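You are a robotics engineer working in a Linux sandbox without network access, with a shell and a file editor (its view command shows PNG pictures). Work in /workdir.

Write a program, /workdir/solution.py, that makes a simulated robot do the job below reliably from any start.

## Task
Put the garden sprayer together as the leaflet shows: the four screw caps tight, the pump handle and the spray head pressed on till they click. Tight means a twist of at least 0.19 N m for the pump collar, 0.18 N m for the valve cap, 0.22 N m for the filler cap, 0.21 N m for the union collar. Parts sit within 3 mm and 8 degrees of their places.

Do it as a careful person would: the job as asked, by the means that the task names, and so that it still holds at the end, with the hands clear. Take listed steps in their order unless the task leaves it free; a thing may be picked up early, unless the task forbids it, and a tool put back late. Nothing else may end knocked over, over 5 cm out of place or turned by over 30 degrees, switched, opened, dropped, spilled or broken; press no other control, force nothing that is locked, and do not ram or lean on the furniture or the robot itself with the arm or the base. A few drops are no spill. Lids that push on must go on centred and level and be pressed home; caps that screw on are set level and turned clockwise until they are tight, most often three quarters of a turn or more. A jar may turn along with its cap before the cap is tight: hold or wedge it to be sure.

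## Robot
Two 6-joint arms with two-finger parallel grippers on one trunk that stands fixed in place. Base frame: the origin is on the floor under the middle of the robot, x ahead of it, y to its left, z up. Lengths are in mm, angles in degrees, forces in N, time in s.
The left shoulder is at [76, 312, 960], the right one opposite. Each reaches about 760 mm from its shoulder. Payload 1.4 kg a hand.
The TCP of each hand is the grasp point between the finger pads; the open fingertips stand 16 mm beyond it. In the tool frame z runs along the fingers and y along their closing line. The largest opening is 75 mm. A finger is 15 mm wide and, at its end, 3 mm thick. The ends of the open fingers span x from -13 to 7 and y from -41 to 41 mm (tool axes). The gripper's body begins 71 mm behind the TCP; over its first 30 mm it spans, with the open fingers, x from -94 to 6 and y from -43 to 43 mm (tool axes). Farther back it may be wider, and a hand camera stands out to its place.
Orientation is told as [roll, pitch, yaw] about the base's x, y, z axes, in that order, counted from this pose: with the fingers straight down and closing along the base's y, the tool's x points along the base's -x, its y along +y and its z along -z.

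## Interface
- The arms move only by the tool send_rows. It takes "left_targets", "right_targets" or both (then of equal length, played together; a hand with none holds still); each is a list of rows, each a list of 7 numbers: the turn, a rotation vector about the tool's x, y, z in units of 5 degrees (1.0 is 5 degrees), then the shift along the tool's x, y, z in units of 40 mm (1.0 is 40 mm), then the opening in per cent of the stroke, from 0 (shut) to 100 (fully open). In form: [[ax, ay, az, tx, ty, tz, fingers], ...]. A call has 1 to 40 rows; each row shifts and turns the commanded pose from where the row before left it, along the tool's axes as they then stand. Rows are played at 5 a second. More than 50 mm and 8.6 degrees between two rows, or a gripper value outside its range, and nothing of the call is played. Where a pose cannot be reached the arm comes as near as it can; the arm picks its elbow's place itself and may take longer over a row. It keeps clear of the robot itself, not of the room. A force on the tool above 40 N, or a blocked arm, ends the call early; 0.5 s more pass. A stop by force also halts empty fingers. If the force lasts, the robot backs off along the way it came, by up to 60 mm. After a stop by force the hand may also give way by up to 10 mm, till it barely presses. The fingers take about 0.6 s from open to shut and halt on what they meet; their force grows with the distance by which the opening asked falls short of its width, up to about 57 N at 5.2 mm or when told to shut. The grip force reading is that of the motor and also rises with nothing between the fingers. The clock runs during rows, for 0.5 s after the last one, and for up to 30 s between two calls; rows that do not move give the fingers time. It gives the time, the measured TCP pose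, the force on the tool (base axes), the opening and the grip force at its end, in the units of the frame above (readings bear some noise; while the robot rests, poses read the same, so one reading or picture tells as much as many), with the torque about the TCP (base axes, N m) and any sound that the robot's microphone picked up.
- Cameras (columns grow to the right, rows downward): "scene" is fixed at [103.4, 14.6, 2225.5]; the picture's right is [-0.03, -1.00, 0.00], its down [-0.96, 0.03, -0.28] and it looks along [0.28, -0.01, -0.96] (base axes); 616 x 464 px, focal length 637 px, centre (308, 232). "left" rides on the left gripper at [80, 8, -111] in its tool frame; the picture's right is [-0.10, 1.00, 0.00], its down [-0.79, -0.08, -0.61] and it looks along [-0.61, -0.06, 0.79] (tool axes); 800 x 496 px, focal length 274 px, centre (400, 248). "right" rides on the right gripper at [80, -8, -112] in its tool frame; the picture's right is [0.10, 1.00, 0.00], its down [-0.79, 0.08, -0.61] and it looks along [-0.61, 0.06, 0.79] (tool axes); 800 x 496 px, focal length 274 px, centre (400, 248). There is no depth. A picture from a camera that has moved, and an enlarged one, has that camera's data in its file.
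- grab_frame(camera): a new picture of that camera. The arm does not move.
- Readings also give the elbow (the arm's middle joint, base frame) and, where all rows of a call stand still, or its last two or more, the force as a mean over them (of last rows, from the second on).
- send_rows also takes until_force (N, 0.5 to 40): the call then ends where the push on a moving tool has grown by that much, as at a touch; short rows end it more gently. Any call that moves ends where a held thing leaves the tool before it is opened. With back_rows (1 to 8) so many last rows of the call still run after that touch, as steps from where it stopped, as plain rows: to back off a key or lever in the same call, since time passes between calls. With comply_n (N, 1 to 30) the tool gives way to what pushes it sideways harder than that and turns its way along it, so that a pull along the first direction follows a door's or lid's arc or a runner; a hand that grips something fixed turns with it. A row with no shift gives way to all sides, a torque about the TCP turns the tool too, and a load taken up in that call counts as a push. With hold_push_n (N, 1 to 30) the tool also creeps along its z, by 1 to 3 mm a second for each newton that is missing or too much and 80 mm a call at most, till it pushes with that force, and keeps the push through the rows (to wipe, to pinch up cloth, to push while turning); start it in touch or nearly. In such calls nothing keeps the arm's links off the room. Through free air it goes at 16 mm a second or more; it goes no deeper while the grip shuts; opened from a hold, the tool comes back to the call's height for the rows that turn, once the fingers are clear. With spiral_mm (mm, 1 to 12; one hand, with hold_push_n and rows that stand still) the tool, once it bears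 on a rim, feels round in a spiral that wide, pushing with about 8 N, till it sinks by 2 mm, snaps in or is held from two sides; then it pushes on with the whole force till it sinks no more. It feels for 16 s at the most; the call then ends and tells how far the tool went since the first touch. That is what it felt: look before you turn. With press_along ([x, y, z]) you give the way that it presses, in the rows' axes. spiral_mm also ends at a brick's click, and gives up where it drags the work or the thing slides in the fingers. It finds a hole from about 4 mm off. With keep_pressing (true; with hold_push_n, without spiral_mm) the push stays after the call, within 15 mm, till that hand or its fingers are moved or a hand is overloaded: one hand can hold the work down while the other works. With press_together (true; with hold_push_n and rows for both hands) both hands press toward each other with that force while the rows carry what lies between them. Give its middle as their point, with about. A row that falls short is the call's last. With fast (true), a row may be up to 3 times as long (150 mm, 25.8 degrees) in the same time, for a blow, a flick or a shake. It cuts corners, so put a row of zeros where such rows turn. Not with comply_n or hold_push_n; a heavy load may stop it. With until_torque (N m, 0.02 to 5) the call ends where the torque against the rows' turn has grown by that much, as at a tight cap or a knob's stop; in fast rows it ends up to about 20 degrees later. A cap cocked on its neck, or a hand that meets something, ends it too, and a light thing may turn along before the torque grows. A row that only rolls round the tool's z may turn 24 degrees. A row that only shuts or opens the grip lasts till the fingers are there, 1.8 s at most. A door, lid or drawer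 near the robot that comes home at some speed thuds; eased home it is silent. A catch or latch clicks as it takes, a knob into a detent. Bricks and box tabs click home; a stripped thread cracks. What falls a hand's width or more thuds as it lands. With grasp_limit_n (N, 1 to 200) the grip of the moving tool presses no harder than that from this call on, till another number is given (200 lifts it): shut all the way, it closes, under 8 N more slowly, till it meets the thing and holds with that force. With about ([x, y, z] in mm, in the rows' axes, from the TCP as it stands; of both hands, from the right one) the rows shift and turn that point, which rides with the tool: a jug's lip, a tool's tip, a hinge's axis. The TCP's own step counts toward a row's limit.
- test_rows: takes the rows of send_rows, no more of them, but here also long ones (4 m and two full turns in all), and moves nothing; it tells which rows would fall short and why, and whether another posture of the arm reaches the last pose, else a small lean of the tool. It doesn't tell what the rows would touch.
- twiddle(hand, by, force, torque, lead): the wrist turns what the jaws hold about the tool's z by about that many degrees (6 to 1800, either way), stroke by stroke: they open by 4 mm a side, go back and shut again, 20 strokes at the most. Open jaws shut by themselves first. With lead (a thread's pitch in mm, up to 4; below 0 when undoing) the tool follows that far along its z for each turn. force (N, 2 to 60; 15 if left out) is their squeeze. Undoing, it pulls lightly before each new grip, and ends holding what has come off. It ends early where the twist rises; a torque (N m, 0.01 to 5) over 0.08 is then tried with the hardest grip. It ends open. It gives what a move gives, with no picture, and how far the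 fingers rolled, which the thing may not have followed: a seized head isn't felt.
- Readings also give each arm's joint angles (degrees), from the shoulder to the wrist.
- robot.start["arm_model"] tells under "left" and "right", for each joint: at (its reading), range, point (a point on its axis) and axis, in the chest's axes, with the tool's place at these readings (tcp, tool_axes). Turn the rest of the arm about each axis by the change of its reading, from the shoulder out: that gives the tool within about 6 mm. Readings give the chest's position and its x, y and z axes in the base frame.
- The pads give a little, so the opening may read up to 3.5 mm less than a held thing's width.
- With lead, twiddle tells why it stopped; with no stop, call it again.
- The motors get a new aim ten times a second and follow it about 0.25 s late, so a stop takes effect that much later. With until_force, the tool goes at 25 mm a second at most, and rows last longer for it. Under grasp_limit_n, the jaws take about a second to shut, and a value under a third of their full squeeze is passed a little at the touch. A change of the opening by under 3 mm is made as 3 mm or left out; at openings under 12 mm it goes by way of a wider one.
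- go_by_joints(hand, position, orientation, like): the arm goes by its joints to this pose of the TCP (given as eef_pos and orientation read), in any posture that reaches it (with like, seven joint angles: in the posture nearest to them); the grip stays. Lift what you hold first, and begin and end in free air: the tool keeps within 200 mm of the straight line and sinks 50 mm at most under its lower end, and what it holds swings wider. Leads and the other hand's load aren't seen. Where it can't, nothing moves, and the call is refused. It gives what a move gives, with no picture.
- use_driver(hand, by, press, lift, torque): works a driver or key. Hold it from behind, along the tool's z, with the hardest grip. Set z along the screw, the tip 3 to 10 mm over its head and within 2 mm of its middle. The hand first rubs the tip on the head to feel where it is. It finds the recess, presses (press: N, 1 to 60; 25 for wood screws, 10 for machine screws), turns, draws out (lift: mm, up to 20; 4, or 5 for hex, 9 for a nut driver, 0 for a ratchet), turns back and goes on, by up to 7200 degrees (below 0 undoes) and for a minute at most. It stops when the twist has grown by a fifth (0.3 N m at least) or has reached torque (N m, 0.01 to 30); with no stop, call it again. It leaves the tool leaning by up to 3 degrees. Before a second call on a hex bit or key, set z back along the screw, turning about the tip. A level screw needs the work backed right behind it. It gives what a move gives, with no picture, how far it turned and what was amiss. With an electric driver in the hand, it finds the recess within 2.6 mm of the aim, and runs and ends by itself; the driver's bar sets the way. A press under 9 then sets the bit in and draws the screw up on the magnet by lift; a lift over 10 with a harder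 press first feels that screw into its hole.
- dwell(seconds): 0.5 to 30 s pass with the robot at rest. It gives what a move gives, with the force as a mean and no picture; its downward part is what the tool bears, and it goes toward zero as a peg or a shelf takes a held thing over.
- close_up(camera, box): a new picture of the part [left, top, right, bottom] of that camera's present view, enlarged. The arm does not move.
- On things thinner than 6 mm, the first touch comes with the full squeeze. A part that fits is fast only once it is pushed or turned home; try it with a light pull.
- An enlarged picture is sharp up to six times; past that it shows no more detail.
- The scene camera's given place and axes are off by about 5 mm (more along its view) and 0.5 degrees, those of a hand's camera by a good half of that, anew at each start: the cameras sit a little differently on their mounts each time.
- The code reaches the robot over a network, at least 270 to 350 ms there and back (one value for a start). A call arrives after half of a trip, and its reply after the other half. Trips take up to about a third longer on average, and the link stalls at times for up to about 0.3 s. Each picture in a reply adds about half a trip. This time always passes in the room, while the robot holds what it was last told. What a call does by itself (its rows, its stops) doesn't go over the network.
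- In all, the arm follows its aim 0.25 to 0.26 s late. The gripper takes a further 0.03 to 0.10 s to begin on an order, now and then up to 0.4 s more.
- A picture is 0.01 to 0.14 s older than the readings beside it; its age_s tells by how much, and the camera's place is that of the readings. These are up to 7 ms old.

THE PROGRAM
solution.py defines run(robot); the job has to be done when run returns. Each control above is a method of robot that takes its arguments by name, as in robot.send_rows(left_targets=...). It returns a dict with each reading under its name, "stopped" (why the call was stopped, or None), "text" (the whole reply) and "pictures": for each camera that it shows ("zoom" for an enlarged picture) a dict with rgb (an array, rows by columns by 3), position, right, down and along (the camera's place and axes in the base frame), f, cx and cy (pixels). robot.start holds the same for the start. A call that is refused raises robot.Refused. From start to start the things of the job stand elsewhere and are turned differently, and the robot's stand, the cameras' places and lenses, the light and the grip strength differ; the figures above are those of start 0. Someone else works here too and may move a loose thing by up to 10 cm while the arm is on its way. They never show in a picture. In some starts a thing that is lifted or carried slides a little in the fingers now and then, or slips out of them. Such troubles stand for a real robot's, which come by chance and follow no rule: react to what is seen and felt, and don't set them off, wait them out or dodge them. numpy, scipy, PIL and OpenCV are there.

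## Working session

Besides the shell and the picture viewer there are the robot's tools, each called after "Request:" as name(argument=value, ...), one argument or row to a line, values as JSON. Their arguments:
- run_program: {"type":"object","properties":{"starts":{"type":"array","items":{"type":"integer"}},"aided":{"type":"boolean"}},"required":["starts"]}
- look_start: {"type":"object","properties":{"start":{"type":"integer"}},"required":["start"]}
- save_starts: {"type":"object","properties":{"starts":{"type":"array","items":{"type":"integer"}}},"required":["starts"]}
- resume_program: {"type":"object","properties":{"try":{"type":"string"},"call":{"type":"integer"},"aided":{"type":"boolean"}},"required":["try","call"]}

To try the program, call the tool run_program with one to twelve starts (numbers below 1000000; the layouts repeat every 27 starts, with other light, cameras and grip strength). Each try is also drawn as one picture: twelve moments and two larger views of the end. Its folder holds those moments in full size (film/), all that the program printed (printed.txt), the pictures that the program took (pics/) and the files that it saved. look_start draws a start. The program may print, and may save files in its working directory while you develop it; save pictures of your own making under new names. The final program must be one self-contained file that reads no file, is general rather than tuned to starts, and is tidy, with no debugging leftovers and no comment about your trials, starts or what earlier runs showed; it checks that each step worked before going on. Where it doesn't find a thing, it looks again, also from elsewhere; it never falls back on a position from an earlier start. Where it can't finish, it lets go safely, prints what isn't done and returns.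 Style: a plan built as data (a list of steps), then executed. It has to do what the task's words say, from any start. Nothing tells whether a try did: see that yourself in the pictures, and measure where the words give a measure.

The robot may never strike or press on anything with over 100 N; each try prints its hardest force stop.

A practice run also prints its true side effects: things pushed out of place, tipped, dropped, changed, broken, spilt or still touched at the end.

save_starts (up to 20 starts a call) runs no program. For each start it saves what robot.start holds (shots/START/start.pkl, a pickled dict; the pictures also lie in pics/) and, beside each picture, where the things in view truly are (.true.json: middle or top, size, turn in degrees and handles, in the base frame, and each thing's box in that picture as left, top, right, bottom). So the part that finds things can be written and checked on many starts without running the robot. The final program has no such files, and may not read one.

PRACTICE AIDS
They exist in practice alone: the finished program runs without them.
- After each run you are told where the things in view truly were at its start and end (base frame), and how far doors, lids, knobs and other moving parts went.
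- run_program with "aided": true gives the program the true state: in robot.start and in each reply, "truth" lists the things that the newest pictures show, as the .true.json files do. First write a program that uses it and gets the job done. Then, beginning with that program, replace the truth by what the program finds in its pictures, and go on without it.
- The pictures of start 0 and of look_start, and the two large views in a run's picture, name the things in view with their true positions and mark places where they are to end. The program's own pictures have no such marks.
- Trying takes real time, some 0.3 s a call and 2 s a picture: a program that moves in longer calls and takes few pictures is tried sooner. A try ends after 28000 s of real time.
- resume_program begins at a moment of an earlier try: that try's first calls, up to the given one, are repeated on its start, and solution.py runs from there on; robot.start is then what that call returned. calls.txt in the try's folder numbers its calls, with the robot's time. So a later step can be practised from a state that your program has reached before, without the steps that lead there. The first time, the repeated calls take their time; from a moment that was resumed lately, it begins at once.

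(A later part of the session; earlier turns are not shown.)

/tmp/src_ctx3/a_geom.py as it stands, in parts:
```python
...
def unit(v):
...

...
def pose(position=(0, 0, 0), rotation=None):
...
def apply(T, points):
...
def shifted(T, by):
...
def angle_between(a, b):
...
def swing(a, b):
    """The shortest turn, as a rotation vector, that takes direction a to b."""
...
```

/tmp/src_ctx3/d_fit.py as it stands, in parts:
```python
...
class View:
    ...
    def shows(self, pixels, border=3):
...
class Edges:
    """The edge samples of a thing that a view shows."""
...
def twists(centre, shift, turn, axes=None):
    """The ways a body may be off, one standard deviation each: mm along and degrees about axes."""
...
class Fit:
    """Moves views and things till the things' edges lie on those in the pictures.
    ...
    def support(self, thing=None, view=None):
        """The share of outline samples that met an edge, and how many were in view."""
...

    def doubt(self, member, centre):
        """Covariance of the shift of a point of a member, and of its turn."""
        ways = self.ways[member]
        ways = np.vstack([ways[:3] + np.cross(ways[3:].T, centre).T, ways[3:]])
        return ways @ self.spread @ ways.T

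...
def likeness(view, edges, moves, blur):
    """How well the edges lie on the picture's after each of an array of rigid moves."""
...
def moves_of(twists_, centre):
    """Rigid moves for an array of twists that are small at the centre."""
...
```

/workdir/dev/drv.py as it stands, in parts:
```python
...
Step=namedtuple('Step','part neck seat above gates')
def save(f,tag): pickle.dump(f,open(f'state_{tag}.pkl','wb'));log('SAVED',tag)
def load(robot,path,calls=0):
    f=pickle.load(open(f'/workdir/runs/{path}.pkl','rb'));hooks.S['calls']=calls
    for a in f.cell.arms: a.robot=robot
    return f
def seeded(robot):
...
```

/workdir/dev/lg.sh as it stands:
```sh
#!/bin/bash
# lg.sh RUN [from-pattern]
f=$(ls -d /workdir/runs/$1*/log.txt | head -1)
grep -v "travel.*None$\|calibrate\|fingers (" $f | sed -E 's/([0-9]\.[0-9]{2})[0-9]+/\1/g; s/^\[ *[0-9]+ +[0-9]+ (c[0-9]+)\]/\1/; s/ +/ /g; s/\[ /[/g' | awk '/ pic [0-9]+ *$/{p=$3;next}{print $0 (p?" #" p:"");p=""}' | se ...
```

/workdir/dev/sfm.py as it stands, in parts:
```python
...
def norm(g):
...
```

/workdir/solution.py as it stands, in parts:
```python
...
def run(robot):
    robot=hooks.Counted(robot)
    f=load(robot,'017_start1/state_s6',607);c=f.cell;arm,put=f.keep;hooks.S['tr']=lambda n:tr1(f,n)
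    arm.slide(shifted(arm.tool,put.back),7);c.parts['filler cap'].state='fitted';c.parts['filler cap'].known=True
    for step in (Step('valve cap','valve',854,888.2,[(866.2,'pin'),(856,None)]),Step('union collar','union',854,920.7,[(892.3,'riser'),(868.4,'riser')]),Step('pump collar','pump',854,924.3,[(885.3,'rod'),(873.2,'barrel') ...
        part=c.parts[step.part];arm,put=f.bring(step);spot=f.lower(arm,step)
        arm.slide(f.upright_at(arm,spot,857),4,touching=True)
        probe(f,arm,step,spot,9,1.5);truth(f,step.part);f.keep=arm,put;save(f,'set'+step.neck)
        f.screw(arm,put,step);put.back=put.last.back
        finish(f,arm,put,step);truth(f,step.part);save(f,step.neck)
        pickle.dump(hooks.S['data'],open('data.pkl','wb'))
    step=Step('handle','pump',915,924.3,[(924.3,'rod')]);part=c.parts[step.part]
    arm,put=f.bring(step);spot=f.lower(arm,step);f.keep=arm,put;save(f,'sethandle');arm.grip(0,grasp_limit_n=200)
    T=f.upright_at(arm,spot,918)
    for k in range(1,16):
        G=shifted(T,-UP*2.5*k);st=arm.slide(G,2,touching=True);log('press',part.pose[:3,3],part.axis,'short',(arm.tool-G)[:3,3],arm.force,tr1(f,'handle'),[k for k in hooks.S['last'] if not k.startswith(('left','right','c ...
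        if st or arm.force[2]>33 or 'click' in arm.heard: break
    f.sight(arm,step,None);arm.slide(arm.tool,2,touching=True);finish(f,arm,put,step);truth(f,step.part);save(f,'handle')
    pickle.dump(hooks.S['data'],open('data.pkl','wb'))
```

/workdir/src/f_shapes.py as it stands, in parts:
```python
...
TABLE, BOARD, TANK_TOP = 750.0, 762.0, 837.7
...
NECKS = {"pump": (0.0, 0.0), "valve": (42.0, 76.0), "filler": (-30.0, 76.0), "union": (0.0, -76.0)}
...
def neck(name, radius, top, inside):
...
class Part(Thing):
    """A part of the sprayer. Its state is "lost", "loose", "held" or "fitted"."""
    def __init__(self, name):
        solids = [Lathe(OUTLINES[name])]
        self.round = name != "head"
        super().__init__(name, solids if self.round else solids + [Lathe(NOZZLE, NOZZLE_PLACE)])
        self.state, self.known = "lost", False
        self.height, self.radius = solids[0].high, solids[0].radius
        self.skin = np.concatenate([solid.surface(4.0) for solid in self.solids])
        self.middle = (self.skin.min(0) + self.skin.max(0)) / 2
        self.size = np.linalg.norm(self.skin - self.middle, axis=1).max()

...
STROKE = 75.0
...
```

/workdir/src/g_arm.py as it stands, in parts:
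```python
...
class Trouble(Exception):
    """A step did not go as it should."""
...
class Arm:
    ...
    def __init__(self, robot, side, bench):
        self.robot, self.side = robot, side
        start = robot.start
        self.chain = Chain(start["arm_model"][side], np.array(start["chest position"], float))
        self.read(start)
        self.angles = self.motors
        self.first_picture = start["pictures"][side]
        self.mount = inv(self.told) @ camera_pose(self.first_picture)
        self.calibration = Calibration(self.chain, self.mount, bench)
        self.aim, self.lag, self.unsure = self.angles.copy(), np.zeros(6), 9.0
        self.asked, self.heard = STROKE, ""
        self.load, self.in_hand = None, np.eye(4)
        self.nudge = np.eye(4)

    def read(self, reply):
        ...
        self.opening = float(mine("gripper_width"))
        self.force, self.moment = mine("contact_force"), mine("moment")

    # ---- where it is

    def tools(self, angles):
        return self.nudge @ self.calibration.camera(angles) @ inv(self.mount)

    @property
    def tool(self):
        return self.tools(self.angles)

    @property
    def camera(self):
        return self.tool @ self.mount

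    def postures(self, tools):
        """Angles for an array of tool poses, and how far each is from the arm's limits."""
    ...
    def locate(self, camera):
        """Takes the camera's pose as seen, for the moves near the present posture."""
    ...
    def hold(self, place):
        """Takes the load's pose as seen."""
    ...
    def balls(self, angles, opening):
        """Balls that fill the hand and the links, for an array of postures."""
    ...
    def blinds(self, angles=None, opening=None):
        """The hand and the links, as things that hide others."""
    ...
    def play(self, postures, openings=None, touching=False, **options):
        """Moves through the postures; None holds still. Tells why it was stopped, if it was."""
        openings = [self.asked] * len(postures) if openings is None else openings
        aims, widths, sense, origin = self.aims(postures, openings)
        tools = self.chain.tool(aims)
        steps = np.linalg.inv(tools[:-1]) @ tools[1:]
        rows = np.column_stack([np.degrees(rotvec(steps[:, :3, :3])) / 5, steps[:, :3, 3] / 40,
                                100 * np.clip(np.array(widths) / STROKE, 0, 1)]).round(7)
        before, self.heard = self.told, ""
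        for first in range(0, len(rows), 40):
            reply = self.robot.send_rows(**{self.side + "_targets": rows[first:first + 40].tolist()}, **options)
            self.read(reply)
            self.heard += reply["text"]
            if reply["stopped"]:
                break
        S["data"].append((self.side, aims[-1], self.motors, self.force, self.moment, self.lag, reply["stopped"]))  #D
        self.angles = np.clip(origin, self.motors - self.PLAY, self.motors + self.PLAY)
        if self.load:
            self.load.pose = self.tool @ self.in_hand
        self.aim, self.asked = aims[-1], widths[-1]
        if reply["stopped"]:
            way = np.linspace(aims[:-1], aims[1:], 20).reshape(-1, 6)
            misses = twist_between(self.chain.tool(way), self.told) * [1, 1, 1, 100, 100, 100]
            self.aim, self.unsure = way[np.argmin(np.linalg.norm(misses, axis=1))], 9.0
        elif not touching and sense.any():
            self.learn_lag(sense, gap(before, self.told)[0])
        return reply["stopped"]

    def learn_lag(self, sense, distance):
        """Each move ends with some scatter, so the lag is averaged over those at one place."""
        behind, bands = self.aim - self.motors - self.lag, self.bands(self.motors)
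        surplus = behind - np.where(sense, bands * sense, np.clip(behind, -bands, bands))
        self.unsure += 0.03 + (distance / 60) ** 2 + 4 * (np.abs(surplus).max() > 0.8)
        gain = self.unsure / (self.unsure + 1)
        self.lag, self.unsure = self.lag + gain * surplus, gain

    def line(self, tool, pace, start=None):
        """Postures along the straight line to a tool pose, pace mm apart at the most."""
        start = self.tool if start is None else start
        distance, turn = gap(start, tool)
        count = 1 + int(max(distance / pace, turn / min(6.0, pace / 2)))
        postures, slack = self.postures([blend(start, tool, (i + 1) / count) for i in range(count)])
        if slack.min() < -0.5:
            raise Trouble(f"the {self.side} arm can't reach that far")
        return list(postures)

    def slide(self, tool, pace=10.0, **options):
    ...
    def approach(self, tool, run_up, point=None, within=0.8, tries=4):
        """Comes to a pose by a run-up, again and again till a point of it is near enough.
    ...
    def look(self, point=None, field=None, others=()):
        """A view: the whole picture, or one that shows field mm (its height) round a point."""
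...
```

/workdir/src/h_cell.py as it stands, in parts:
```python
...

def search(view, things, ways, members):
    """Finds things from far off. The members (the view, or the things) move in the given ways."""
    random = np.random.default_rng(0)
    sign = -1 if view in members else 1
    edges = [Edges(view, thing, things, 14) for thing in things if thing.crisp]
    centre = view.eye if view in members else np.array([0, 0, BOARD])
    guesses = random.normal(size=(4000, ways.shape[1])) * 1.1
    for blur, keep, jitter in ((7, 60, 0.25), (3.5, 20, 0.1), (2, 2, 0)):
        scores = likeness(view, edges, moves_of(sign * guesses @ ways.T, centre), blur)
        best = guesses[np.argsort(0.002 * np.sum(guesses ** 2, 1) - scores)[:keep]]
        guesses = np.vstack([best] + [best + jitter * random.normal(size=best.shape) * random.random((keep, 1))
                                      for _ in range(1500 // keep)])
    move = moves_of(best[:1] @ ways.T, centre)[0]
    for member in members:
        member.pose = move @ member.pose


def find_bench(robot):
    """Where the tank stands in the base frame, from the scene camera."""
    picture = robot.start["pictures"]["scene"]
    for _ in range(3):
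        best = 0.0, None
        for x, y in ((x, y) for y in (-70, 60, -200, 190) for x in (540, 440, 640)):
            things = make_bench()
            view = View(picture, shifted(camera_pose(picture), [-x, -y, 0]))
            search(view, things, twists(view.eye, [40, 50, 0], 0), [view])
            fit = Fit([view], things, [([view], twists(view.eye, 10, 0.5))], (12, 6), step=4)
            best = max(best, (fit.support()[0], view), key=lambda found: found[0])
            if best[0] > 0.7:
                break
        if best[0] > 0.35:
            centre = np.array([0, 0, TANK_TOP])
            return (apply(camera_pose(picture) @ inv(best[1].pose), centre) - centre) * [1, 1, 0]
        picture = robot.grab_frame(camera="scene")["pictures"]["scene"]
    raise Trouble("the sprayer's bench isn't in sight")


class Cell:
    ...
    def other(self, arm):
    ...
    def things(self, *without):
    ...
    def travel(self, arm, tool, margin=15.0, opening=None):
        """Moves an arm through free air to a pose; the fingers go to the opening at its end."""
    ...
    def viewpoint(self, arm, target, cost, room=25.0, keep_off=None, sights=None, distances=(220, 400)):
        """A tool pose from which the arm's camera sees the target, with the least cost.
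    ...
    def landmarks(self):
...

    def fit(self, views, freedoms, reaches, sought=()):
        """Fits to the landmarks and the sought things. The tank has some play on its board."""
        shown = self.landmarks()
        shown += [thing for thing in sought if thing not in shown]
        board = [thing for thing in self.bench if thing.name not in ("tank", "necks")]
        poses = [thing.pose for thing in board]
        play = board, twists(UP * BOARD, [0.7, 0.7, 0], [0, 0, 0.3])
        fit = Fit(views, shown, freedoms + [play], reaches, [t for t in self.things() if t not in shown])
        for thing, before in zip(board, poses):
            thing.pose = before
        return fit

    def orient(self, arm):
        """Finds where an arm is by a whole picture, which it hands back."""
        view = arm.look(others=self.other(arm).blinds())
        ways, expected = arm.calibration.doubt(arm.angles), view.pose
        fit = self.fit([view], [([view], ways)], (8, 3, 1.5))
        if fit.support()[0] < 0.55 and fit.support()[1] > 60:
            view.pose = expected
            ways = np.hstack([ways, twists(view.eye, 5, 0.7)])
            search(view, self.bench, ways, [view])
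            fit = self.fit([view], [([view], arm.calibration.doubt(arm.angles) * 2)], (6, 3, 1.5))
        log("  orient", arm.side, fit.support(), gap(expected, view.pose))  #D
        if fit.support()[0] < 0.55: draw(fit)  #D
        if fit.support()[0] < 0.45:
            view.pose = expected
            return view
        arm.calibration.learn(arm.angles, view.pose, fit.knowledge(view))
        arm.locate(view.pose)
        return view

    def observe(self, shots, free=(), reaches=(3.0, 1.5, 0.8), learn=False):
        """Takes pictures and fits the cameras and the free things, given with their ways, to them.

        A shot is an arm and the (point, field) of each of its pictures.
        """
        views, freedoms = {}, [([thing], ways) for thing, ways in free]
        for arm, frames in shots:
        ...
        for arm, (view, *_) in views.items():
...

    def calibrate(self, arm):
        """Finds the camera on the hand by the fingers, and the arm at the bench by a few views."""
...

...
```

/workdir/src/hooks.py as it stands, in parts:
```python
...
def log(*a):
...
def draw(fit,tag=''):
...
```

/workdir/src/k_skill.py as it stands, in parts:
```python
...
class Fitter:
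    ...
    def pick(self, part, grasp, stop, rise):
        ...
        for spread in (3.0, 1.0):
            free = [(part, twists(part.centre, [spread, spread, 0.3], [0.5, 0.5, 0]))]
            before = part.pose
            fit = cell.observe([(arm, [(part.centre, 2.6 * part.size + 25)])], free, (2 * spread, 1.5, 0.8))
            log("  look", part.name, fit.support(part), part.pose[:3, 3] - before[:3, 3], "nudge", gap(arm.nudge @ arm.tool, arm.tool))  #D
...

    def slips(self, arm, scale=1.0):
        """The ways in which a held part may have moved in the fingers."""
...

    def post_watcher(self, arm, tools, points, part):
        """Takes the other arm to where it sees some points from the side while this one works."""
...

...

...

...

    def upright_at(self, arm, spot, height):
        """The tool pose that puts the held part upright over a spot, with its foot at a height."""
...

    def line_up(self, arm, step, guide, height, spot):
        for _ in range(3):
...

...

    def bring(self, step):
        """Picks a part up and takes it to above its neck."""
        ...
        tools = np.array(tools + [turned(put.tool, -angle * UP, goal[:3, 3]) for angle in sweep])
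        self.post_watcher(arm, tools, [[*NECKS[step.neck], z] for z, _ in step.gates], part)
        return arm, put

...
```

View /tmp/a.jpg

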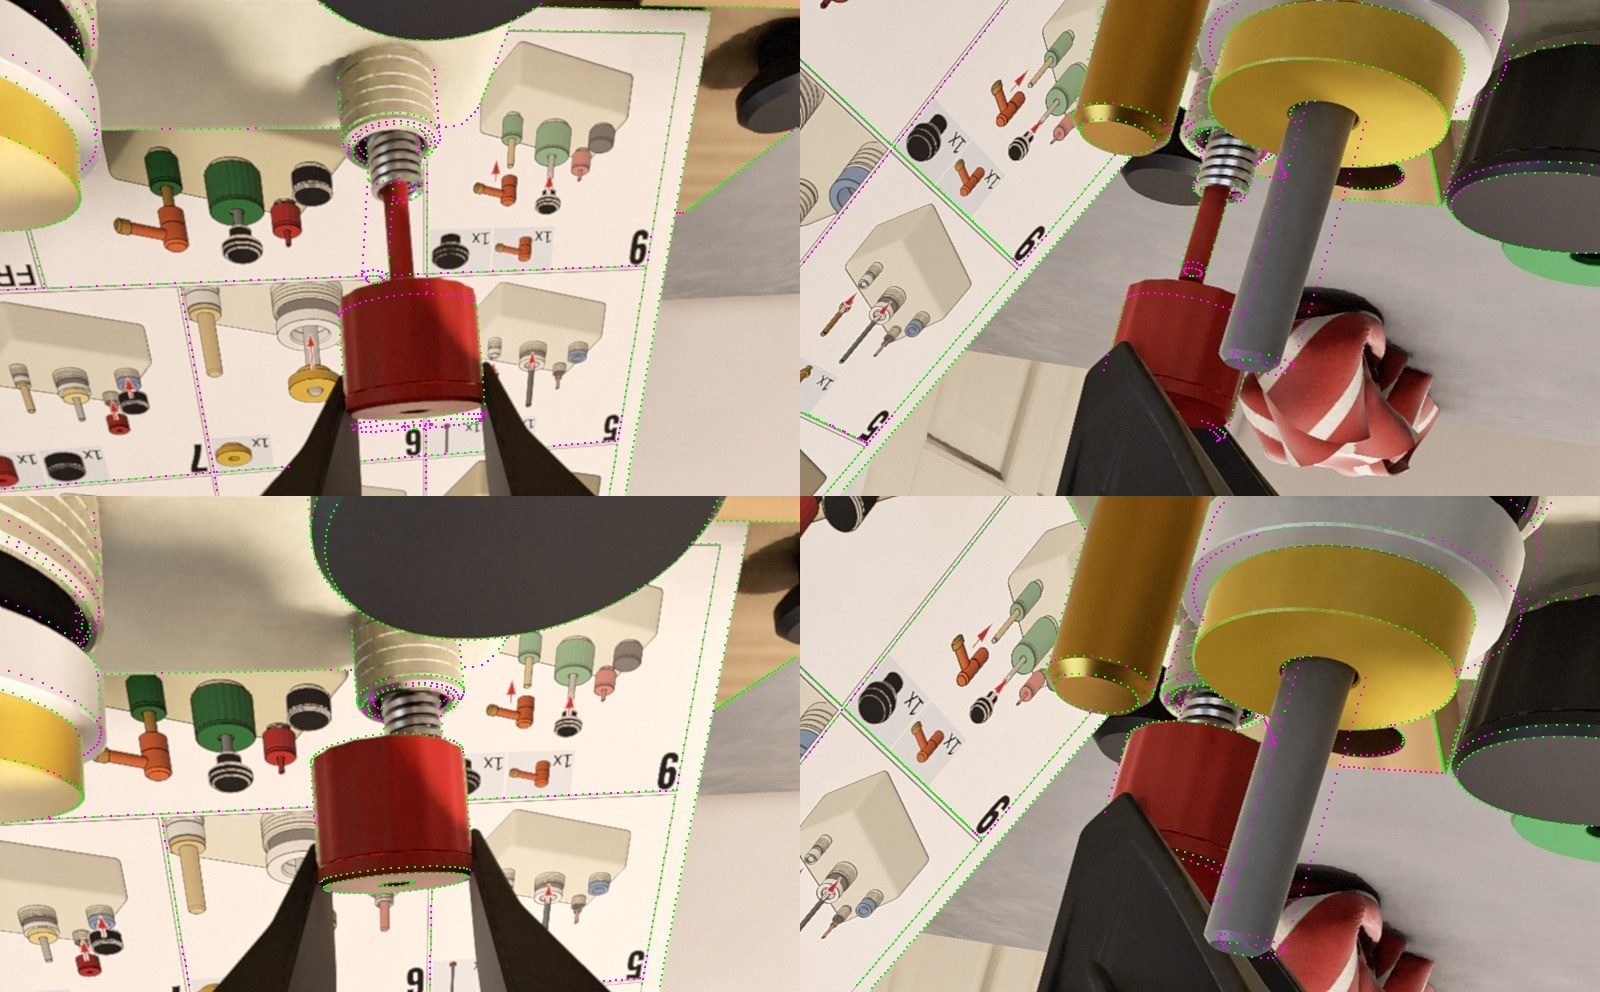

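```bash
cd /workdir; python - <<'E'
def sub(f,a,b,n=1):
    s=open(f).read(); assert a in s,(f,a); open(f,'w').write(s.replace(a,b,n))
def cut(f,a,b,new):
    s=open(f).read();i=s.index(a);j=s.index(b,i) if b else len(s);open(f,'w').write(s[:i]+new+s[j:])
h='src/h_cell.py'
cut(h,'def search(','def find_bench','''def search(views, things, ways, members, others=(), count=4000):
    """Finds things from far off. The members (the views, or the things) move in the given ways."""
    random = np.random.default_rng(0)
    cameras_move = views[0] in members
    edges = [[Edges(view, thing, list(things) + list(others), 14 if cameras_move else 9)
              for thing in things if thing.crisp] for view in views]
    edges = [(view, group) for view, group in zip(views, edges) if sum(map(len, group))]
    centre = members[0].pose[:3, 3]
    guesses = random.normal(size=(count, ways.shape[1])) * 1.1
    for blur, keep, jitter in ((7, 60, 0.25), (3.5, 20, 0.1), (2, 2, 0)):
        moves = moves_of((-1 if cameras_move else 1) * guesses @ ways.T, centre)
        scores = sum(likeness(view, group, moves, blur) / len(edges) for view, group in edges)
        best = guesses[np.argsort(0.002 * np.sum(guesses ** 2, 1) - scores)[:keep]]
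        guesses = np.vstack([best] + [best + jitter * random.normal(size=best.shape) * random.random((keep, 1))
                                      for _ in range(1500 // keep)])
    move = moves_of(best[:1] @ ways.T, centre)[0]
    for member in members:
        member.pose = move @ member.pose


''')
s=open(h).read().replace('search(view, ','search([view], ');open(h,'w').write(s)
cut(h,'    def fit(self, views','    def orient(','''    def fit(self, views, freedoms, reaches, sought=()):
        """Fits to the landmarks, which have some play, and to the sought things."""
        marks = [thing for thing in self.landmarks() if thing not in sought]
        poses = [thing.pose for thing in marks]
        plays = [([t for t in self.bench if t.name not in ("tank", "necks")], twists(UP * BOARD, [0.7, 0.7, 0], [0, 0, 0.3]))]
        plays += [([part], part.play()) for part in marks[len(self.bench):]]
        shown = marks + list(sought)
        fit = Fit(views, shown, freedoms + plays, reaches, [t for t in self.things() if t not in shown])
        for thing, before in zip(marks, poses):
            thing.pose = before
        return fit

''')
cut(h,'    def observe(','    def calibrate(','''    def observe(self, shots, sought):
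        """Takes pictures and finds the cameras in them, then each sought part, then all at once.

        A shot is an arm, a point and the field round it; a sought part comes with its ways.
        """
        arms = [arm for arm, _, _ in shots]
        views = [arm.look(point, field, self.other(arm).blinds()) for arm, point, field in shots]
        cameras = [([view] + [arm.load] * bool(arm.load), twists(view.eye, 0.7, 0.15)) for arm, view in zip(arms, views)]
        self.fit(views, cameras, (2.5, 1.2))
        for part, ways in sought:
            others = self.things(part)
            moves = ways[:3] + np.cross(ways[3:].T, apply(part.pose, part.skin[::20])[:, None]).transpose(0, 2, 1)
            reach = 2.5 * np.linalg.norm(moves, ord=2, axis=(1, 2)).max()
            if reach > 4:
                search(views, [part], ways, [part], others, 3000)
            Fit(views, [part], [([part], ways * min(1.0, 4 / reach))], (min(reach, 3.5), 1.5), others)
        fit = self.fit(views, cameras + [([part], ways) for part, ways in sought], (1.2, 0.8), [p for p, _ in sought])
        for arm, view in zip(arms, views):
            place = arm.load and arm.load.pose
            arm.locate(view.pose)
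            if arm.load:
                arm.hold(place)
        draw(fit)  #D
        return fit

''')
sub(h,'        if fit.support()[0] < 0.55: draw(fit)  #D','        draw(fit)  #D')
f='src/f_shapes.py'
sub(f,'''    @property
    def centre(self):''','''    def play(self):
        """The ways in which it may sit off its place when it is fitted."""
        return twists(self.pose[:3, 3], [0.6, 0.6, 0.3], [0.6, 0.6, 0])

    @property
    def centre(self):''')
g='src/g_arm.py'
cut(g,'''        if reply["stopped"]:
            way =''','        return reply["stopped"]','''        if reply["stopped"]:
            self.aim, self.adrift = self.motors + self.lag, True
        elif not touching and sense.any():
            self.learn_lag(sense, gap(before, self.told)[0])
''')
cut(g,'        self.unsure += 0.03','    def line(','''        if self.adrift or np.abs(surplus).max() > 1.5:
            self.aim, self.adrift, self.unsure = self.aim - surplus, False, 2.0
            return
        self.unsure += 0.03 + (distance / 60) ** 2 + 4 * (np.abs(surplus).max() > 0.8)
        gain = self.unsure / (self.unsure + 1)
        self.lag, self.unsure = self.lag + gain * surplus, gain

''')
sub(g,'"""Each move ends with some scatter, so the lag is averaged over those at one place."""','''"""Each move ends with some scatter, so the lag is averaged over those at one place.

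        A stop resets the robot's commanded pose; the next free move shows where that lies.
        """''')
sub(g,"self.asked, self.heard = STROKE, \"\"","self.asked, self.heard, self.adrift = STROKE, \"\", False")
k='src/k_skill.py'
sub(k,'''            free = [(part, twists(part.centre, [spread, spread, 0.3], [0.5, 0.5, 0]))]''','''            free = [(part, twists(part.centre, [spread, spread, 0.7], [0.3, 0.3, 0]))]''')
sub(k,"cell.observe([(arm, [(part.centre, 2.6 * part.size + 25)])], free, (2 * spread, 1.5, 0.8))","cell.observe([(arm, part.centre, 2.6 * part.size + 25)], free)")
cut(k,'    def post_watcher(','    def upright_at(','''    def post_watcher(self, arm, tools, part, places):
        """Takes the other arm to where it sees a part at some places from the side while this one works."""
        cell, watcher = self.cell, self.cell.other(arm)
        postures = arm.postures(tools)[0]
        busy = arm.balls(postures, STROKE).reshape(-1, 4)
        across = unit(tools[0][:3, 1] * [1, 1, 0])

        def cost(sight, distance, postures):
            return 1.5 * (1 - np.abs(sight @ across)) + np.abs(sight[:, 2] + 0.4) + distance / 600

        hiding = cell.things(part) + arm.blinds(postures[0], arm.opening)[1:]
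        around = (part.radius + 3) * np.array([[0, 0, 0], [1, 0, 0], [-1, 0, 0], [0, 1, 0], [0, -1, 0]])
        sights = np.concatenate([place + around + UP * up for place in places for up in (4, 16)])
        cell.travel(watcher, cell.viewpoint(watcher, sights.mean(0), cost, keep_off=(busy, hiding), sights=sights))
        cell.orient(watcher)

    def watch(self, part, neck, sought):
        """Looks with both cameras at a part on or over a neck."""
        low, high = np.array([*NECKS[neck], 835.0]), apply(part.pose, UP * part.height)
        field = max(105.0, np.linalg.norm(high - low) + 30)
        return self.cell.observe([(arm, (low + high) / 2, field) for arm in self.cell.arms], sought)

    def sight(self, arm, step, guide=None, scale=0.5):
        """Finds the held part, and the guide that it is to go onto."""
        part = arm.load
        for scale in (scale, 2.0, 4.0):
            before, sought = arm.in_hand, [(part, self.slips(arm, scale))]
            if guide:
                guide.pose = guide.home
                sought.append((guide, 1.3 * guide.play()))
            fit = self.watch(part, step.neck, sought)
            log("  sight", fit.support(part), guide and fit.support(guide), "off", part.pose[:3, 3] - [*NECKS[step.neck], 0], "guide", guide and (apply(guide.pose, UP * guide.height)[:2] - NECKS[step.neck]), "lean", np.degrees(swing(part.axis, UP))[:2], "F", arm.force, "hand", apply(arm.in_hand, [0, 0, 0]))  #D
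            if fit.shows(part):
                return
            arm.hold(arm.tool @ before)
        raise Trouble(f"the {part.name} isn't seen in the hand")

''')
cut(k,'    def line_up(','    def bring(','''    def spot(self, step, guide):
        """What the part is to be centred on: the top of a guide, or else the neck."""
        if guide is None:
            return np.array([*NECKS[step.neck], 0.0])
        guide = self.cell.parts[guide]
        return apply(guide.pose, UP * guide.height) * [1, 1, 0]

    def hover(self, arm, spot, height):
        arm.approach(self.upright_at(arm, spot, height), 9 * UP, spot + UP * height, 0.7)

    def line_up(self, arm, step):
        guide = step.gates[0][1]
        for _ in range(4):
            self.hover(arm, self.spot(step, guide), step.above + 3)
            self.sight(arm, step, self.cell.parts.get(guide))
            miss = np.linalg.norm((arm.load.pose[:3, 3] - self.spot(step, guide))[:2])
            if miss < 0.9 and angle_between(arm.load.axis, UP) < 1.3:
                return

    def wiggle(self, arm, tool, radius):
        """Moves round a pose in a spiral, and back to it."""
        turns = np.linspace(0, 4 * np.pi, 25)
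        radii = radius * np.interp(turns, [0, 2 * np.pi, 3.6 * np.pi, 4 * np.pi], [0.3, 0.8, 1, 0])
        tools = [shifted(tool, [r * np.cos(a), r * np.sin(a), 0]) for r, a in zip(radii, turns)]
        arm.play(list(arm.postures(tools)[0]) + [None], touching=True)

    def pass_gate(self, arm, step, height, guide):
        part, spot = arm.load, self.spot(step, guide)
        if part.pose[2, 3] > height + 12:
            self.hover(arm, spot, height + 3)
        depth = max(height - 5, step.seat - 1)
        tool = self.upright_at(arm, spot, depth)
        arm.slide(tool, 2.5, touching=True)
        for radius in (2.0, 3.2, None):
            self.sight(arm, step)
            if part.pose[2, 3] < height - 0.4 * (height - depth) and angle_between(part.axis, UP) < 3:
                return True
            log(" blocked at", height)  #D
            if radius is None or angle_between(part.axis, UP) > 4:
                return False
            self.wiggle(arm, tool, radius)

    def lower(self, arm, step):
        """Takes the held part down through its gates."""
        self.sight(arm, step, self.cell.parts.get(step.gates[0][1]), 1.5)
        for _ in range(4):
            self.line_up(arm, step)
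            if all(self.pass_gate(arm, step, *gate) for gate in step.gates):
                return self.spot(step, step.gates[-1][1])
            arm.slide(shifted(arm.tool, UP * (step.above + 6 - arm.load.pose[2, 3])), 5.0)
        raise Trouble(f"the {arm.load.name} doesn't go in")

''')
sub(k,"self.post_watcher(arm, tools, [[*NECKS[step.neck], z] for z, _ in step.gates], part)","self.post_watcher(arm, tools, part, [np.array([*NECKS[step.neck], z]) for z in (step.above, step.gates[-1][0])])")
d='src/d_fit.py'
sub(d,'''    def doubt(self, member, centre):''','''    def shows(self, part):
        """Whether each view that should show a fair piece of a part bears it out."""
        shares = [self.support(part, view) for view in self.views]
        return self.support(part)[1] >= 20 and all(share >= part.crispness or count < 25 for share, count in shares)

    def doubt(self, member, centre):''')
sub(f,'''        self.state, self.known = "lost", False''','''        self.state, self.known, self.home = "lost", False, None
        self.crispness = 0.35 if name == "spring" else 0.52''')
sub('dev/drv.py',"    for a in f.cell.arms: a.robot=robot\n","""    for a in f.cell.arms: a.robot=robot;a.adrift=getattr(a,'adrift',False)
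    for n,p in f.cell.parts.items():
        p.crispness=Part(n).crispness
        if p.state=='fitted' and n in HOME: p.pose=p.home=pose([*NECKS[HOME[n][0]],HOME[n][1]])
""")
sub('dev/drv.py',"def save(","HOME={'sieve':('filler',818.8),'seal':('pump',852),'pin':('valve',840.2),'dip tube':('union',769.3),'spring':('valve',846.2),'barrel':('pump',780.3),'riser':('union',858.4),'rod':('pump',784.3),'bush':('pump',865.1),'filler cap':('filler',842.4)}\ndef save(")
E
sed -i "s/    arm.slide(shifted(arm.tool,put.back),7);/    arm.adrift=True;arm.slide(shifted(arm.tool,put.back),7);/; s/c.parts\['filler cap'\].known=True/c.parts['filler cap'].known=True;c.parts['filler cap'].pose=pose([-30,76,842.4])/; s/\[(866.2,'pin'),(856,None)\]/[(866.2,'pin')]/" solution.py; python -c "
import sys;sys.path.insert(0,'dev');import drv"
```

```text
(no output)
```

Request:
resume_program(
  try="017_start1",
  call=607,
  aided=true,
)

```text
start 1: the program crashed; ended at 1919 s after 286 calls; force stops 0; side effects: gs collar is still touched; picture: runs/019_start1/film.png
truly, at the start (base frame, mm): neck seal middle [385.0, 146.0, 768.0], turned -55.0 degrees; pump barrel middle [391.0, 236.0, 808.0], turned -132.0 degrees; piston rod middle [560.0, 112.0, 832.0], turned -90.0 degrees; guide bush middle [302.0, 177.0, 770.0], turned -165.0 degrees; valve pin middle [396.0, 27.0, 786.0], turned 38.0 degrees; valve spring middle [505.0, 235.0, 772.0], turned 137.0 degrees; filler sieve middle [505.0, -301.0, 783.0], turned -11.0 degrees; dip tube middle [560.0, -273.0, 811.0], turned -90.0 degrees; brass riser middle [642.0, -378.0, 793.0], turned -169.0 degrees; pump collar middle [475.0, 182.0, 783.0], turned -90.0 degrees; pump handle middle [628.0, 178.0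, 777.0], turned -149.0 degrees; valve cap middle [301.0, 27.0, 775.0], turned -166.0 degrees; filler cap middle [291.0, -227.0, 774.0], turned 26.0 degrees; union collar middle [287.0, -156.0, 778.0], turned -159.0 degrees; spray head middle [404.0, -268.0, 773.0], turned 92.0 degrees; green tube middle [382.0, -684.0, 754.0]
truly, at the end (base frame, mm): neck seal middle [504.0, -87.0, 867.0], turned -78.0 degrees; pump barrel middle [502.0, -84.0, 835.0], turned -167.0 degrees; piston rod middle [505.0, -89.0, 863.0], turned -118.0 degrees; guide bush middle [506.0, -91.0, 882.0], turned 162.0 degrees; valve pin middle [589.0, 21.0, 772.0], turned 146.0 degrees; valve spring middle [595.0, 41.0, 768.0], turned 12.0 degrees; brass riser middle [504.0, -163.0, 893.0], turned -141.0 degrees; pump collar middle [497.0, -72.0, 952.0], turned -70.0 degrees; pump handle middle [628.0, 178.0, 777.0], turned -149.0 degrees; valve cap middle [603.0, -20.0, 794.0], turned 88.0 degrees; filler cap middle [473.0, -10.0, 865.0], turned 92.0 degrees; union collar middle [503.0, -162.0, 863.0], turned -158.0 degrees; spray head middle [404.0, -268.0, 773.0], turned 92.0 degrees; sprayer tank middle [502.0, -84.0, 816.0], turned -90.0 degrees; garden sprayer board middle [545.0, -83.0, 773.0], turned -90.0 degrees; leaflet middle [702.0, -83.0, 895.0], turned -90.0 degrees
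Traceback (most recent call last):
  File "solution.py", line 8, in run
    part=c.parts[step.part];arm,put=f.bring(step);spot=f.lower(arm,step)
                                    ~~~~~~~^^^^^^
  File "/workdir/src/k_skill.py", line 165, in bring
    cell.travel(arm, shifted(put.tool, UP * above))
    ~~~~~~~~~~~^^^^^^^^^^^^^^^^^^^^^^^^^^^^^^^^^^^^
  File "/workdir/src/h_cell.py", line 155, in travel
    raise Trouble(f"the {arm.side} arm doesn't get where it should")
g_arm.Trouble: the left arm doesn't get where it should
```

```bash
cd /workdir; dev/lg.sh 019 . 170| grep -v "approach\|look\|at grasp\|SAVED" | sed 's/array(//; s/, / /g; s/the commanded pose is.*//'
```

```text
c608 valve cap left (50 18.0 8 16.0) 0.52 1.33 [-48.14 21.32 137.15 -27.81 0.12 -0.98] [-41.17 47.39 56.28 40.18 38.22 -40.77] 90.0
c611 orient left (0.61 357) (1.30 0.37)
c616 gripped 31.1 of 31.8
c620 orient left (0.74 649) (0.84 0.14)
c622 orient right (0.67 434) (1.58 0.10) #4
c624 sight (0.85 116) (0.27 61) off [-1.03 -1.89 899.83] guide [0.41 1.66] lean [0.65 -0.77] F [3.3 -2.5 -0.4] hand [14.67 -0.34 19.74] #6
c628 sight (0.84 141) (0.34 46) off [-0.06 1.14 890.85] guide [0.5 2.85] lean [-0.26 -0.08] F [1. -1.2 1.7] hand [14.69 -0.31 19.59] #7
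c631 sight (0.83 140) (0.14 50) off [0.55 2.13 891.2 ] guide [0.11 -0.14] lean [-0.05 -0.03] F [-0.8 0.8 0.4] hand [14.76 -0.33 19.62] #8
c634 sight (0.82 140) (0.38 47) off [0.49 0.39 891.33] guide [0.8 2.17] lean [0.04 -0.03] F [0.2 0.3 1.4] hand [14.97 -0.3 19.12] #9
c638 sight (0.84 131) (0.33 45) off [0.27 1.65 891.3 ] guide [0.84 2.74] lean [-0.02 0.07] F [-0.1 -0.5 0.5] hand [14.73 -0.38 19.6 ] #10
c644 sight (0.8 145) None off [5.26 4.12 866.17] guide None lean [0.45 1.28] F [-0.7 -0.1 5. ] hand [14.94 -0.31 19.2 ] #11
c644 blocked at 866.2
c647 sight (0.87 129) None off [5.05 4.39 866.04] guide None lean [-0.21 1.42] F [2.1 -3.3 2.7] hand [15.02 -0.31 19.08] #12
c647 blocked at 866.2
c650 sight (0.88 137) None off [4.6 4.66 865.32] guide None lean [-0.07 1.16] F [4.2 -2.5 2.4] hand [14.97 -0.44 19.15] #13
c650 blocked at 866.2
c655 sight (0.86 130) (0.25 44) off [0.33 1.61 889.73] guide [-1.15 1.73] lean [-0.48 -0.16] F [-0.9 -0.7 0.5] hand [14.71 -0.37 19.61] #14
c659 sight (0.86 129) (0.24 45) off [-1.9 1.83 890.73] guide [0.32 2.56] lean [-0.09 -0.55] F [0.7 -0.3 1.2] hand [14.73 -0.33 19.69] #15
c662 sight (0.80 140) (0.22 53) off [0.86 2.67 891.44] guide [-0.03 2.72] lean [0.19 -0.06] F [-0.6 0.3 1.8] hand [14.91 -0.3 19.31] #16
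c667 sight (0.79 126) None off [3.57 3.69 864.19] guide None lean [-0.14 -0.35] F [-0.3 0.5 3. ] hand [15.14 -0.37 19.6 ] #17
c669 probe 863.76 short [2.73 -0.06 2.3 ] F [-0.5 3.6 0.9]
c670 probe 863.0 short [2.49 0.35 3.04] F [-0.2 2. 3. ]
c671 probe 862.58 short [2.71 0.48 4.11] F [1.6 1.7 4.7]
c673 sight (0.81 140) None off [3.88 4.37 863.4 ] guide None lean [-0.07 2.44] F [1.6 1.7 4.7] hand [14.99 -0.33 19.05] #18
c674 TRUTH valve cap [46. 81. 876.] {'yaw': -103.0 'tilt': 3 'foot_top_z': [862.0 890.0]}
c676 stroke 0 88.53 0.04 [-4.7 1.5 -0.3] ([46. 77. 878.]) 168.0 4 864.0)
c679 cap (0.25 132) [2.87 6.34 861.5 ] [-0.02 -0.07 1. ] #19
c681 stroke 1 88.66 0.08 [-3.9 0.3 -0.7] ([48. 76. 873.]) 87.0 14 855.0)
c684 stroke 2 88.73 0.07 [-3.8 1.1 1. ] ([64. 64. 853.]) 43.0 92 830.0)
c687 stroke 3 88.9 0.07 [-4. 0.8 -0.4] ([64. 64. 853.]) 43.0 92 830.0)
c690 cap (0.20 115) [3.47 6.62 856.92] [-0.09 -0.11 0.99] #20
c692 stroke 4 88.31 0.11 [-3.8 0.9 -0.3] ([64. 64. 853.]) 43.0 92 830.0)
c695 stroke 5 88.38 0.05 [-3.9 0.7 -0.6] ([64. 63. 852.]) 42.0 90 830.0)
c698 stroke 6 88.38 0.03 [-4.1 1.3 0.3] ([65. 62. 852.]) 38.0 90 830.0)
c701 cap (0.27 91) [4.12 7.62 855.62] [-0.15 -0.1 0.98] #21
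c703 stroke 7 88.46 0.04 [-3.5 1.6 0.2] ([65. 62. 852.]) 38.0 90 830.0)
c706 stroke 8 88.54 0.04 [-3.4 1.6 -0.5] ([65. 62. 852.]) 38.0 90 830.0)
c709 stroke 9 89.21 0.08 [-4.8 1.8 -0.6] ([65. 62. 852.]) 38.0 90 830.0)
c712 cap (0.24 89) [4.39 7.55 855.77] [-0.18 -0.06 0.98] #22
c714 stroke 10 88.31 0.1 [-4.1 0.8 1.1] ([65. 62. 852.]) 37.0 90 830.0)
c717 stroke 11 89.1 0.08 [-4.1 0.9 0.6] ([65. 62. 852.]) 37.0 90 830.0)
c720 stroke 12 88.36 0.09 [-4.1 0.6 -0.1] ([65. 62. 852.]) 37.0 90 830.0)
c723 cap (0.18 74) [6.05 7.24 855.21] [-0.22 -0.04 0.98] #23
c725 stroke 13 89.34 0.03 [-2.4 0.6 0.9] ([65. 62. 852.]) 37.0 90 830.0)
c728 stroke 14 88.39 0.06 [-3.7 0.7 -0.5] ([65. 62. 852.]) 37.0 90 830.0)
c731 stroke 15 89.13 0.1 [-3.8 1.2 0.7] ([65. 62. 852.]) 36.0 90 830.0)
c734 cap (0.33 83) [5.47 8.22 854.53] [-0.22 -0.09 0.97] #24
c736 stroke 16 88.47 0.07 [-4.4 0.6 0.6] ([65. 62. 852.]) 36.0 90 830.0)
c739 stroke 17 89.12 0.08 [-4.1 1. 1. ] ([66. 65. 852.]) 44.0 90 830.0)
c742 stroke 18 88.9 0.08 [-3.7 0.6 -0.1] ([66. 65. 852.]) 44.0 90 830.0)
c745 cap (0.27 79) [6.27 8.38 853.84] [-0.26 -0.11 0.96] #25
c747 stroke 19 88.3 0.09 [-3.3 0.4 0.8] ([66. 66. 852.]) 46.0 90 830.0)
c750 stroke 20 88.34 0.06 [-4.6 1.5 -0.4] ([102. 63. 795.]) 88.0 128 771.0)
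c753 stroke 21 88.34 0.08 [-4.4 0.3 -0.2] ([102. 63. 795.]) 88.0 128 771.0)
c756 cap (0.36 80) [8.15 9.29 853.15] [-0.31 -0.11 0.94] #26
c758 stroke 22 89.28 0.11 [-5.2 1.1 0.4] ([102. 63. 795.]) 88.0 128 771.0)
c761 stroke 23 88.64 0.08 [-4.2 1.3 -0.3] ([102. 63. 795.]) 88.0 128 771.0)
c764 stroke 24 88.39 0.09 [-3.9 1.6 0.1] ([102. 63. 795.]) 88.0 128 771.0)
c767 cap (0.33 77) [9.11 8.81 853.04] [-0.34 -0.14 0.93] #27
c769 stroke 25 88.27 0.05 [-4. 0.8 -0.8] ([102. 63. 795.]) 88.0 128 771.0)
c772 stroke 26 88.29 0.13 [-3.7 1.2 0. ] ([102. 63. 795.]) 88.0 128 771.0)
c775 stroke 27 89.14 0.1 [-4.3 0.9 -1.5] ([102. 63. 795.]) 88.0 128 771.0)
c778 cap (0.34 70) [9.32 9.05 852.72] [-0.39 -0.15 0.91] #28
c780 stroke 28 88.26 0.08 [-4.4 0.8 0.3] ([102. 63. 795.]) 88.0 128 771.0)
c783 stroke 29 88.36 0.05 [-4.1 0.8 1.5] ([102. 63. 795.]) 88.0 128 771.0)
c788 LEFT (0.1 140) [6.79 7.94 849.6 ] [-0.41 -0.16 0.9 ] #29
c788 TRUTH valve cap [102. 63. 795.] {'yaw': 88.0 'tilt': 128 'foot_top_z': [771.0 818.0]}
c788 union collar right (28 15.4 8 24.0) 0.58 1.13 [29.04 8.78 135.44 11.43 7.46 -17.42] [13.59 37.46 65.22 62.61 20.96 -51.56] 100.0
c792 orient right (0.70 254) (0.90 0.30)
c797 gripped 32.2 of 32.9
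c800 orient right (0.82 486) (0.69 0.10)
c803 orient left (0.63 487) (1.74 0.35) #33
c805 sight (0.93 121) (0.97 129) off [1.65 -4.61 929.98] guide [-0.59 1.1 ] lean [0.8 -0.43] F [-3.2 -0.9 -1.8] hand [7.45 0.18 20. ] #35
c810 sight (0.93 128) (0.93 122) off [-0.76 1.46 922.66] guide [-0.64 1.05] lean [-0.33 -0.23] F [3.6 0.8 0.1] hand [7.35 0.35 20.13] #36
c814 sight (0.93 140) None off [-0.94 0.76 887.03] guide None lean [-0.08 0.1 ] F [-0.7 -0.1 0.5] hand [7.25 0.29 20.17] #37
c819 sight (0.92 140) None off [-0.64 1.45 861.92] guide None lean [-0.13 0.28] F [-2.2 -0.6 0.3] hand [7.37 0.16 19.95] #38
c821 probe 853.87 short [0.1 0.18 -0.56] F [0.4 -0.7 -2.2]
c822 probe 852.66 short [-0.26 -0.06 -0.26] F [-3.3 -0.6 1. ]
c823 probe 852.45 short [-0.13 -0.07 1.04] F [-4.3 -1.6 4. ]
c824 probe 851.82 short [-0.09 -0.06 1.91] F [-0.7 -0.4 6.9]
c825 probe 851.66 short [0. -0.03 3.24] F [-0.5 -1.8 10.6]
c826 probe 851.04 short [-0.42 -0.07 4.12] F [1.1 -2. 13.1]
c828 sight (0.90 143) None off [0.18 0.03 852.78] guide None lean [-0.38 0.54] F [1.1 -2. 13.1] hand [7.31 0.03 20.04] #39
c829 TRUTH union collar [0. -75. 869.] {'yaw': -139.0 'tilt': 0 'foot_top_z': [852.0 885.0]}
c831 stroke 0 98.67 0.11 [-2.1 -1.3 5.1] ([1. -75. 868.]) 122.0 0 852.0)
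c834 cap (0.96 167) [0.42 -0.54 851.6 ] [-0.01 -0.01 1. ] #40
c836 stroke 1 98.79 0.06 [-4. -2.7 0.8] ([1. -75. 867.]) 21.0 0 851.0)
c839 stroke 2 99.25 0.08 [-2.5 -3.2 0.4] ([0. -75. 866.]) -78.0 0 850.0)
c842 stroke 3 98.91 0.04 [-1.7 -3.5 1. ] ([1. -75. 865.]) -178.0 0 849.0)
c845 cap (0.95 165) [-0.07 -0. 849.62] [-0.01 -0.01 1. ] #41
c847 stroke 4 98.87 0.05 [-3. -1.9 0.3] ([1. -75. 865.]) 82.0 0 848.0)
c850 stroke 5 99.28 0.09 [-2.8 -1.7 0.4] ([0. -75. 864.]) -17.0 0 847.0)
c853 stroke 6 98.92 0.03 [-1.9 -2.8 1.6] ([0. -75. 863.]) -117.0 0 847.0)
c856 cap (0.93 164) [0.41 -0.39 846.54] [-0.01 -0.01 1. ] #42
c858 stroke 7 99.17 0.08 [-1.2 -2.6 1.7] ([1. -75. 862.]) 143.0 0 846.0)
c861 stroke 8 99.12 0.1 [-2.1 -3.1 -0.7] ([0. -75. 861.]) 44.0 0 845.0)
c864 stroke 9 98.93 0.07 [-1.5 -2.4 1.1] ([0. -75. 860.]) -55.0 0 844.0)
c867 cap (0.96 164) [0.38 -0.55 844. ] [-0.01 -0.01 1. ] #43
c869 TEXT stopped in row 17 (right hand): the torque grew by the amount asked; 
c869 stroke 10 95.83 -0.33 [1.9 1.3 2.8] ([-1. -75. 860.]) -152.0 0 843.0)
c872 TEXT stopped in row 3 (right hand): the torque grew by the amount asked; 
c872 stroke 11 0.6 -0.16 [-2.5 -0.4 -2.2] ([1. -75. 860.]) -153.0 0 843.0)
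c873 more 0.68 [5.9 -1.6 2. ] ([-1. -75. 860.]) -154.0 0 843.0)
c874 more 0.87 [3.9 -1.7 2.5] ([-1. -75. 860.]) -157.0 0 843.0)
c875 more 0.55 [4.9 -1.3 0.3] ([-1. -75. 860.]) -158.0 0 843.0)
c876 more 0.37 [4.4 0.8 -1. ] ([-1. -75. 860.]) -158.0 0 843.0)
c880 LEFT (0.95 202) [-0.17 0.03 843.81] [-0.01 -0. 1. ] #44
c880 TRUTH union collar [-1. -75. 860.] {'yaw': -158.0 'tilt': 0 'foot_top_z': [843.0 876.0]}
c880 pump collar left (50 17.8 8 33.0) 0.52 1.41 [-14.39 30.12 118.25 -16.62 -3.25 1.68] [-48.44 50.34 51.45 41.2 35.8 -37.99] 80.0
c884 orient left (0.66 275) (1.74 0.30)
c889 gripped 57.1 of 57.7
```

```bash
cd /workdir; tail -12 runs/019*/log.txt | cut -c1-220; python - <<'E'
import cv2,numpy as np
d='/workdir/runs/019_start1/dbg/'
cv2.imwrite('/tmp/a.jpg',np.vstack([cv2.imread(d+'006.jpg'),cv2.imread(d+'008.jpg'),np.hstack([cv2.imread(d+'001.jpg'),cv2.imread(d+'004.jpg')])]))
E
```

```text
[ 530  49 c885]   pic 46 
[ 530  49 c885]   look pump collar (0.9741379310344828, 116) [-0.36 -0.42  0.19] nudge (2.22379239552997, 0.25546950781434563)
[ 531  49 c886]    approach [-1.38  0.61 -0.51] 0.3 [-0.05 -1.05  1.69 -4.38 -0.18  3.26]
[ 532  49 c887]    approach [-1.06 -0.55 -0.39] 0.26 [-0.06 -1.07  1.65 -4.33 -0.87  3.28]
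[ 533  49 c888]   pic 47 
[ 533  49 c888]   look pump collar (0.95, 140) [ 0.08 -0.28  0.44] nudge (2.8641854856045184, 0.3040493010920417)
[ 533  49 c888]   at grasp [-0.95 -0.35 -0.26  0.08  0.16 -0.16]
[ 535  49 c889]   gripped 57.1 of 57.7
[ 540  50 c891]   TEXT left hand out of reach, approached as far as the arm can: row 20 (row 20: the arm can't take that pose from this posture; short by 13.0 mm and 1.0 degrees)
[ 540  50 c891] travel left 3 32 [56.8  12.82] None
[ 543  50 c892] travel left 1 6 [24.01  5.75] None
[ 548  50 c893] travel left 1 4 [11.16  3.27] None
```

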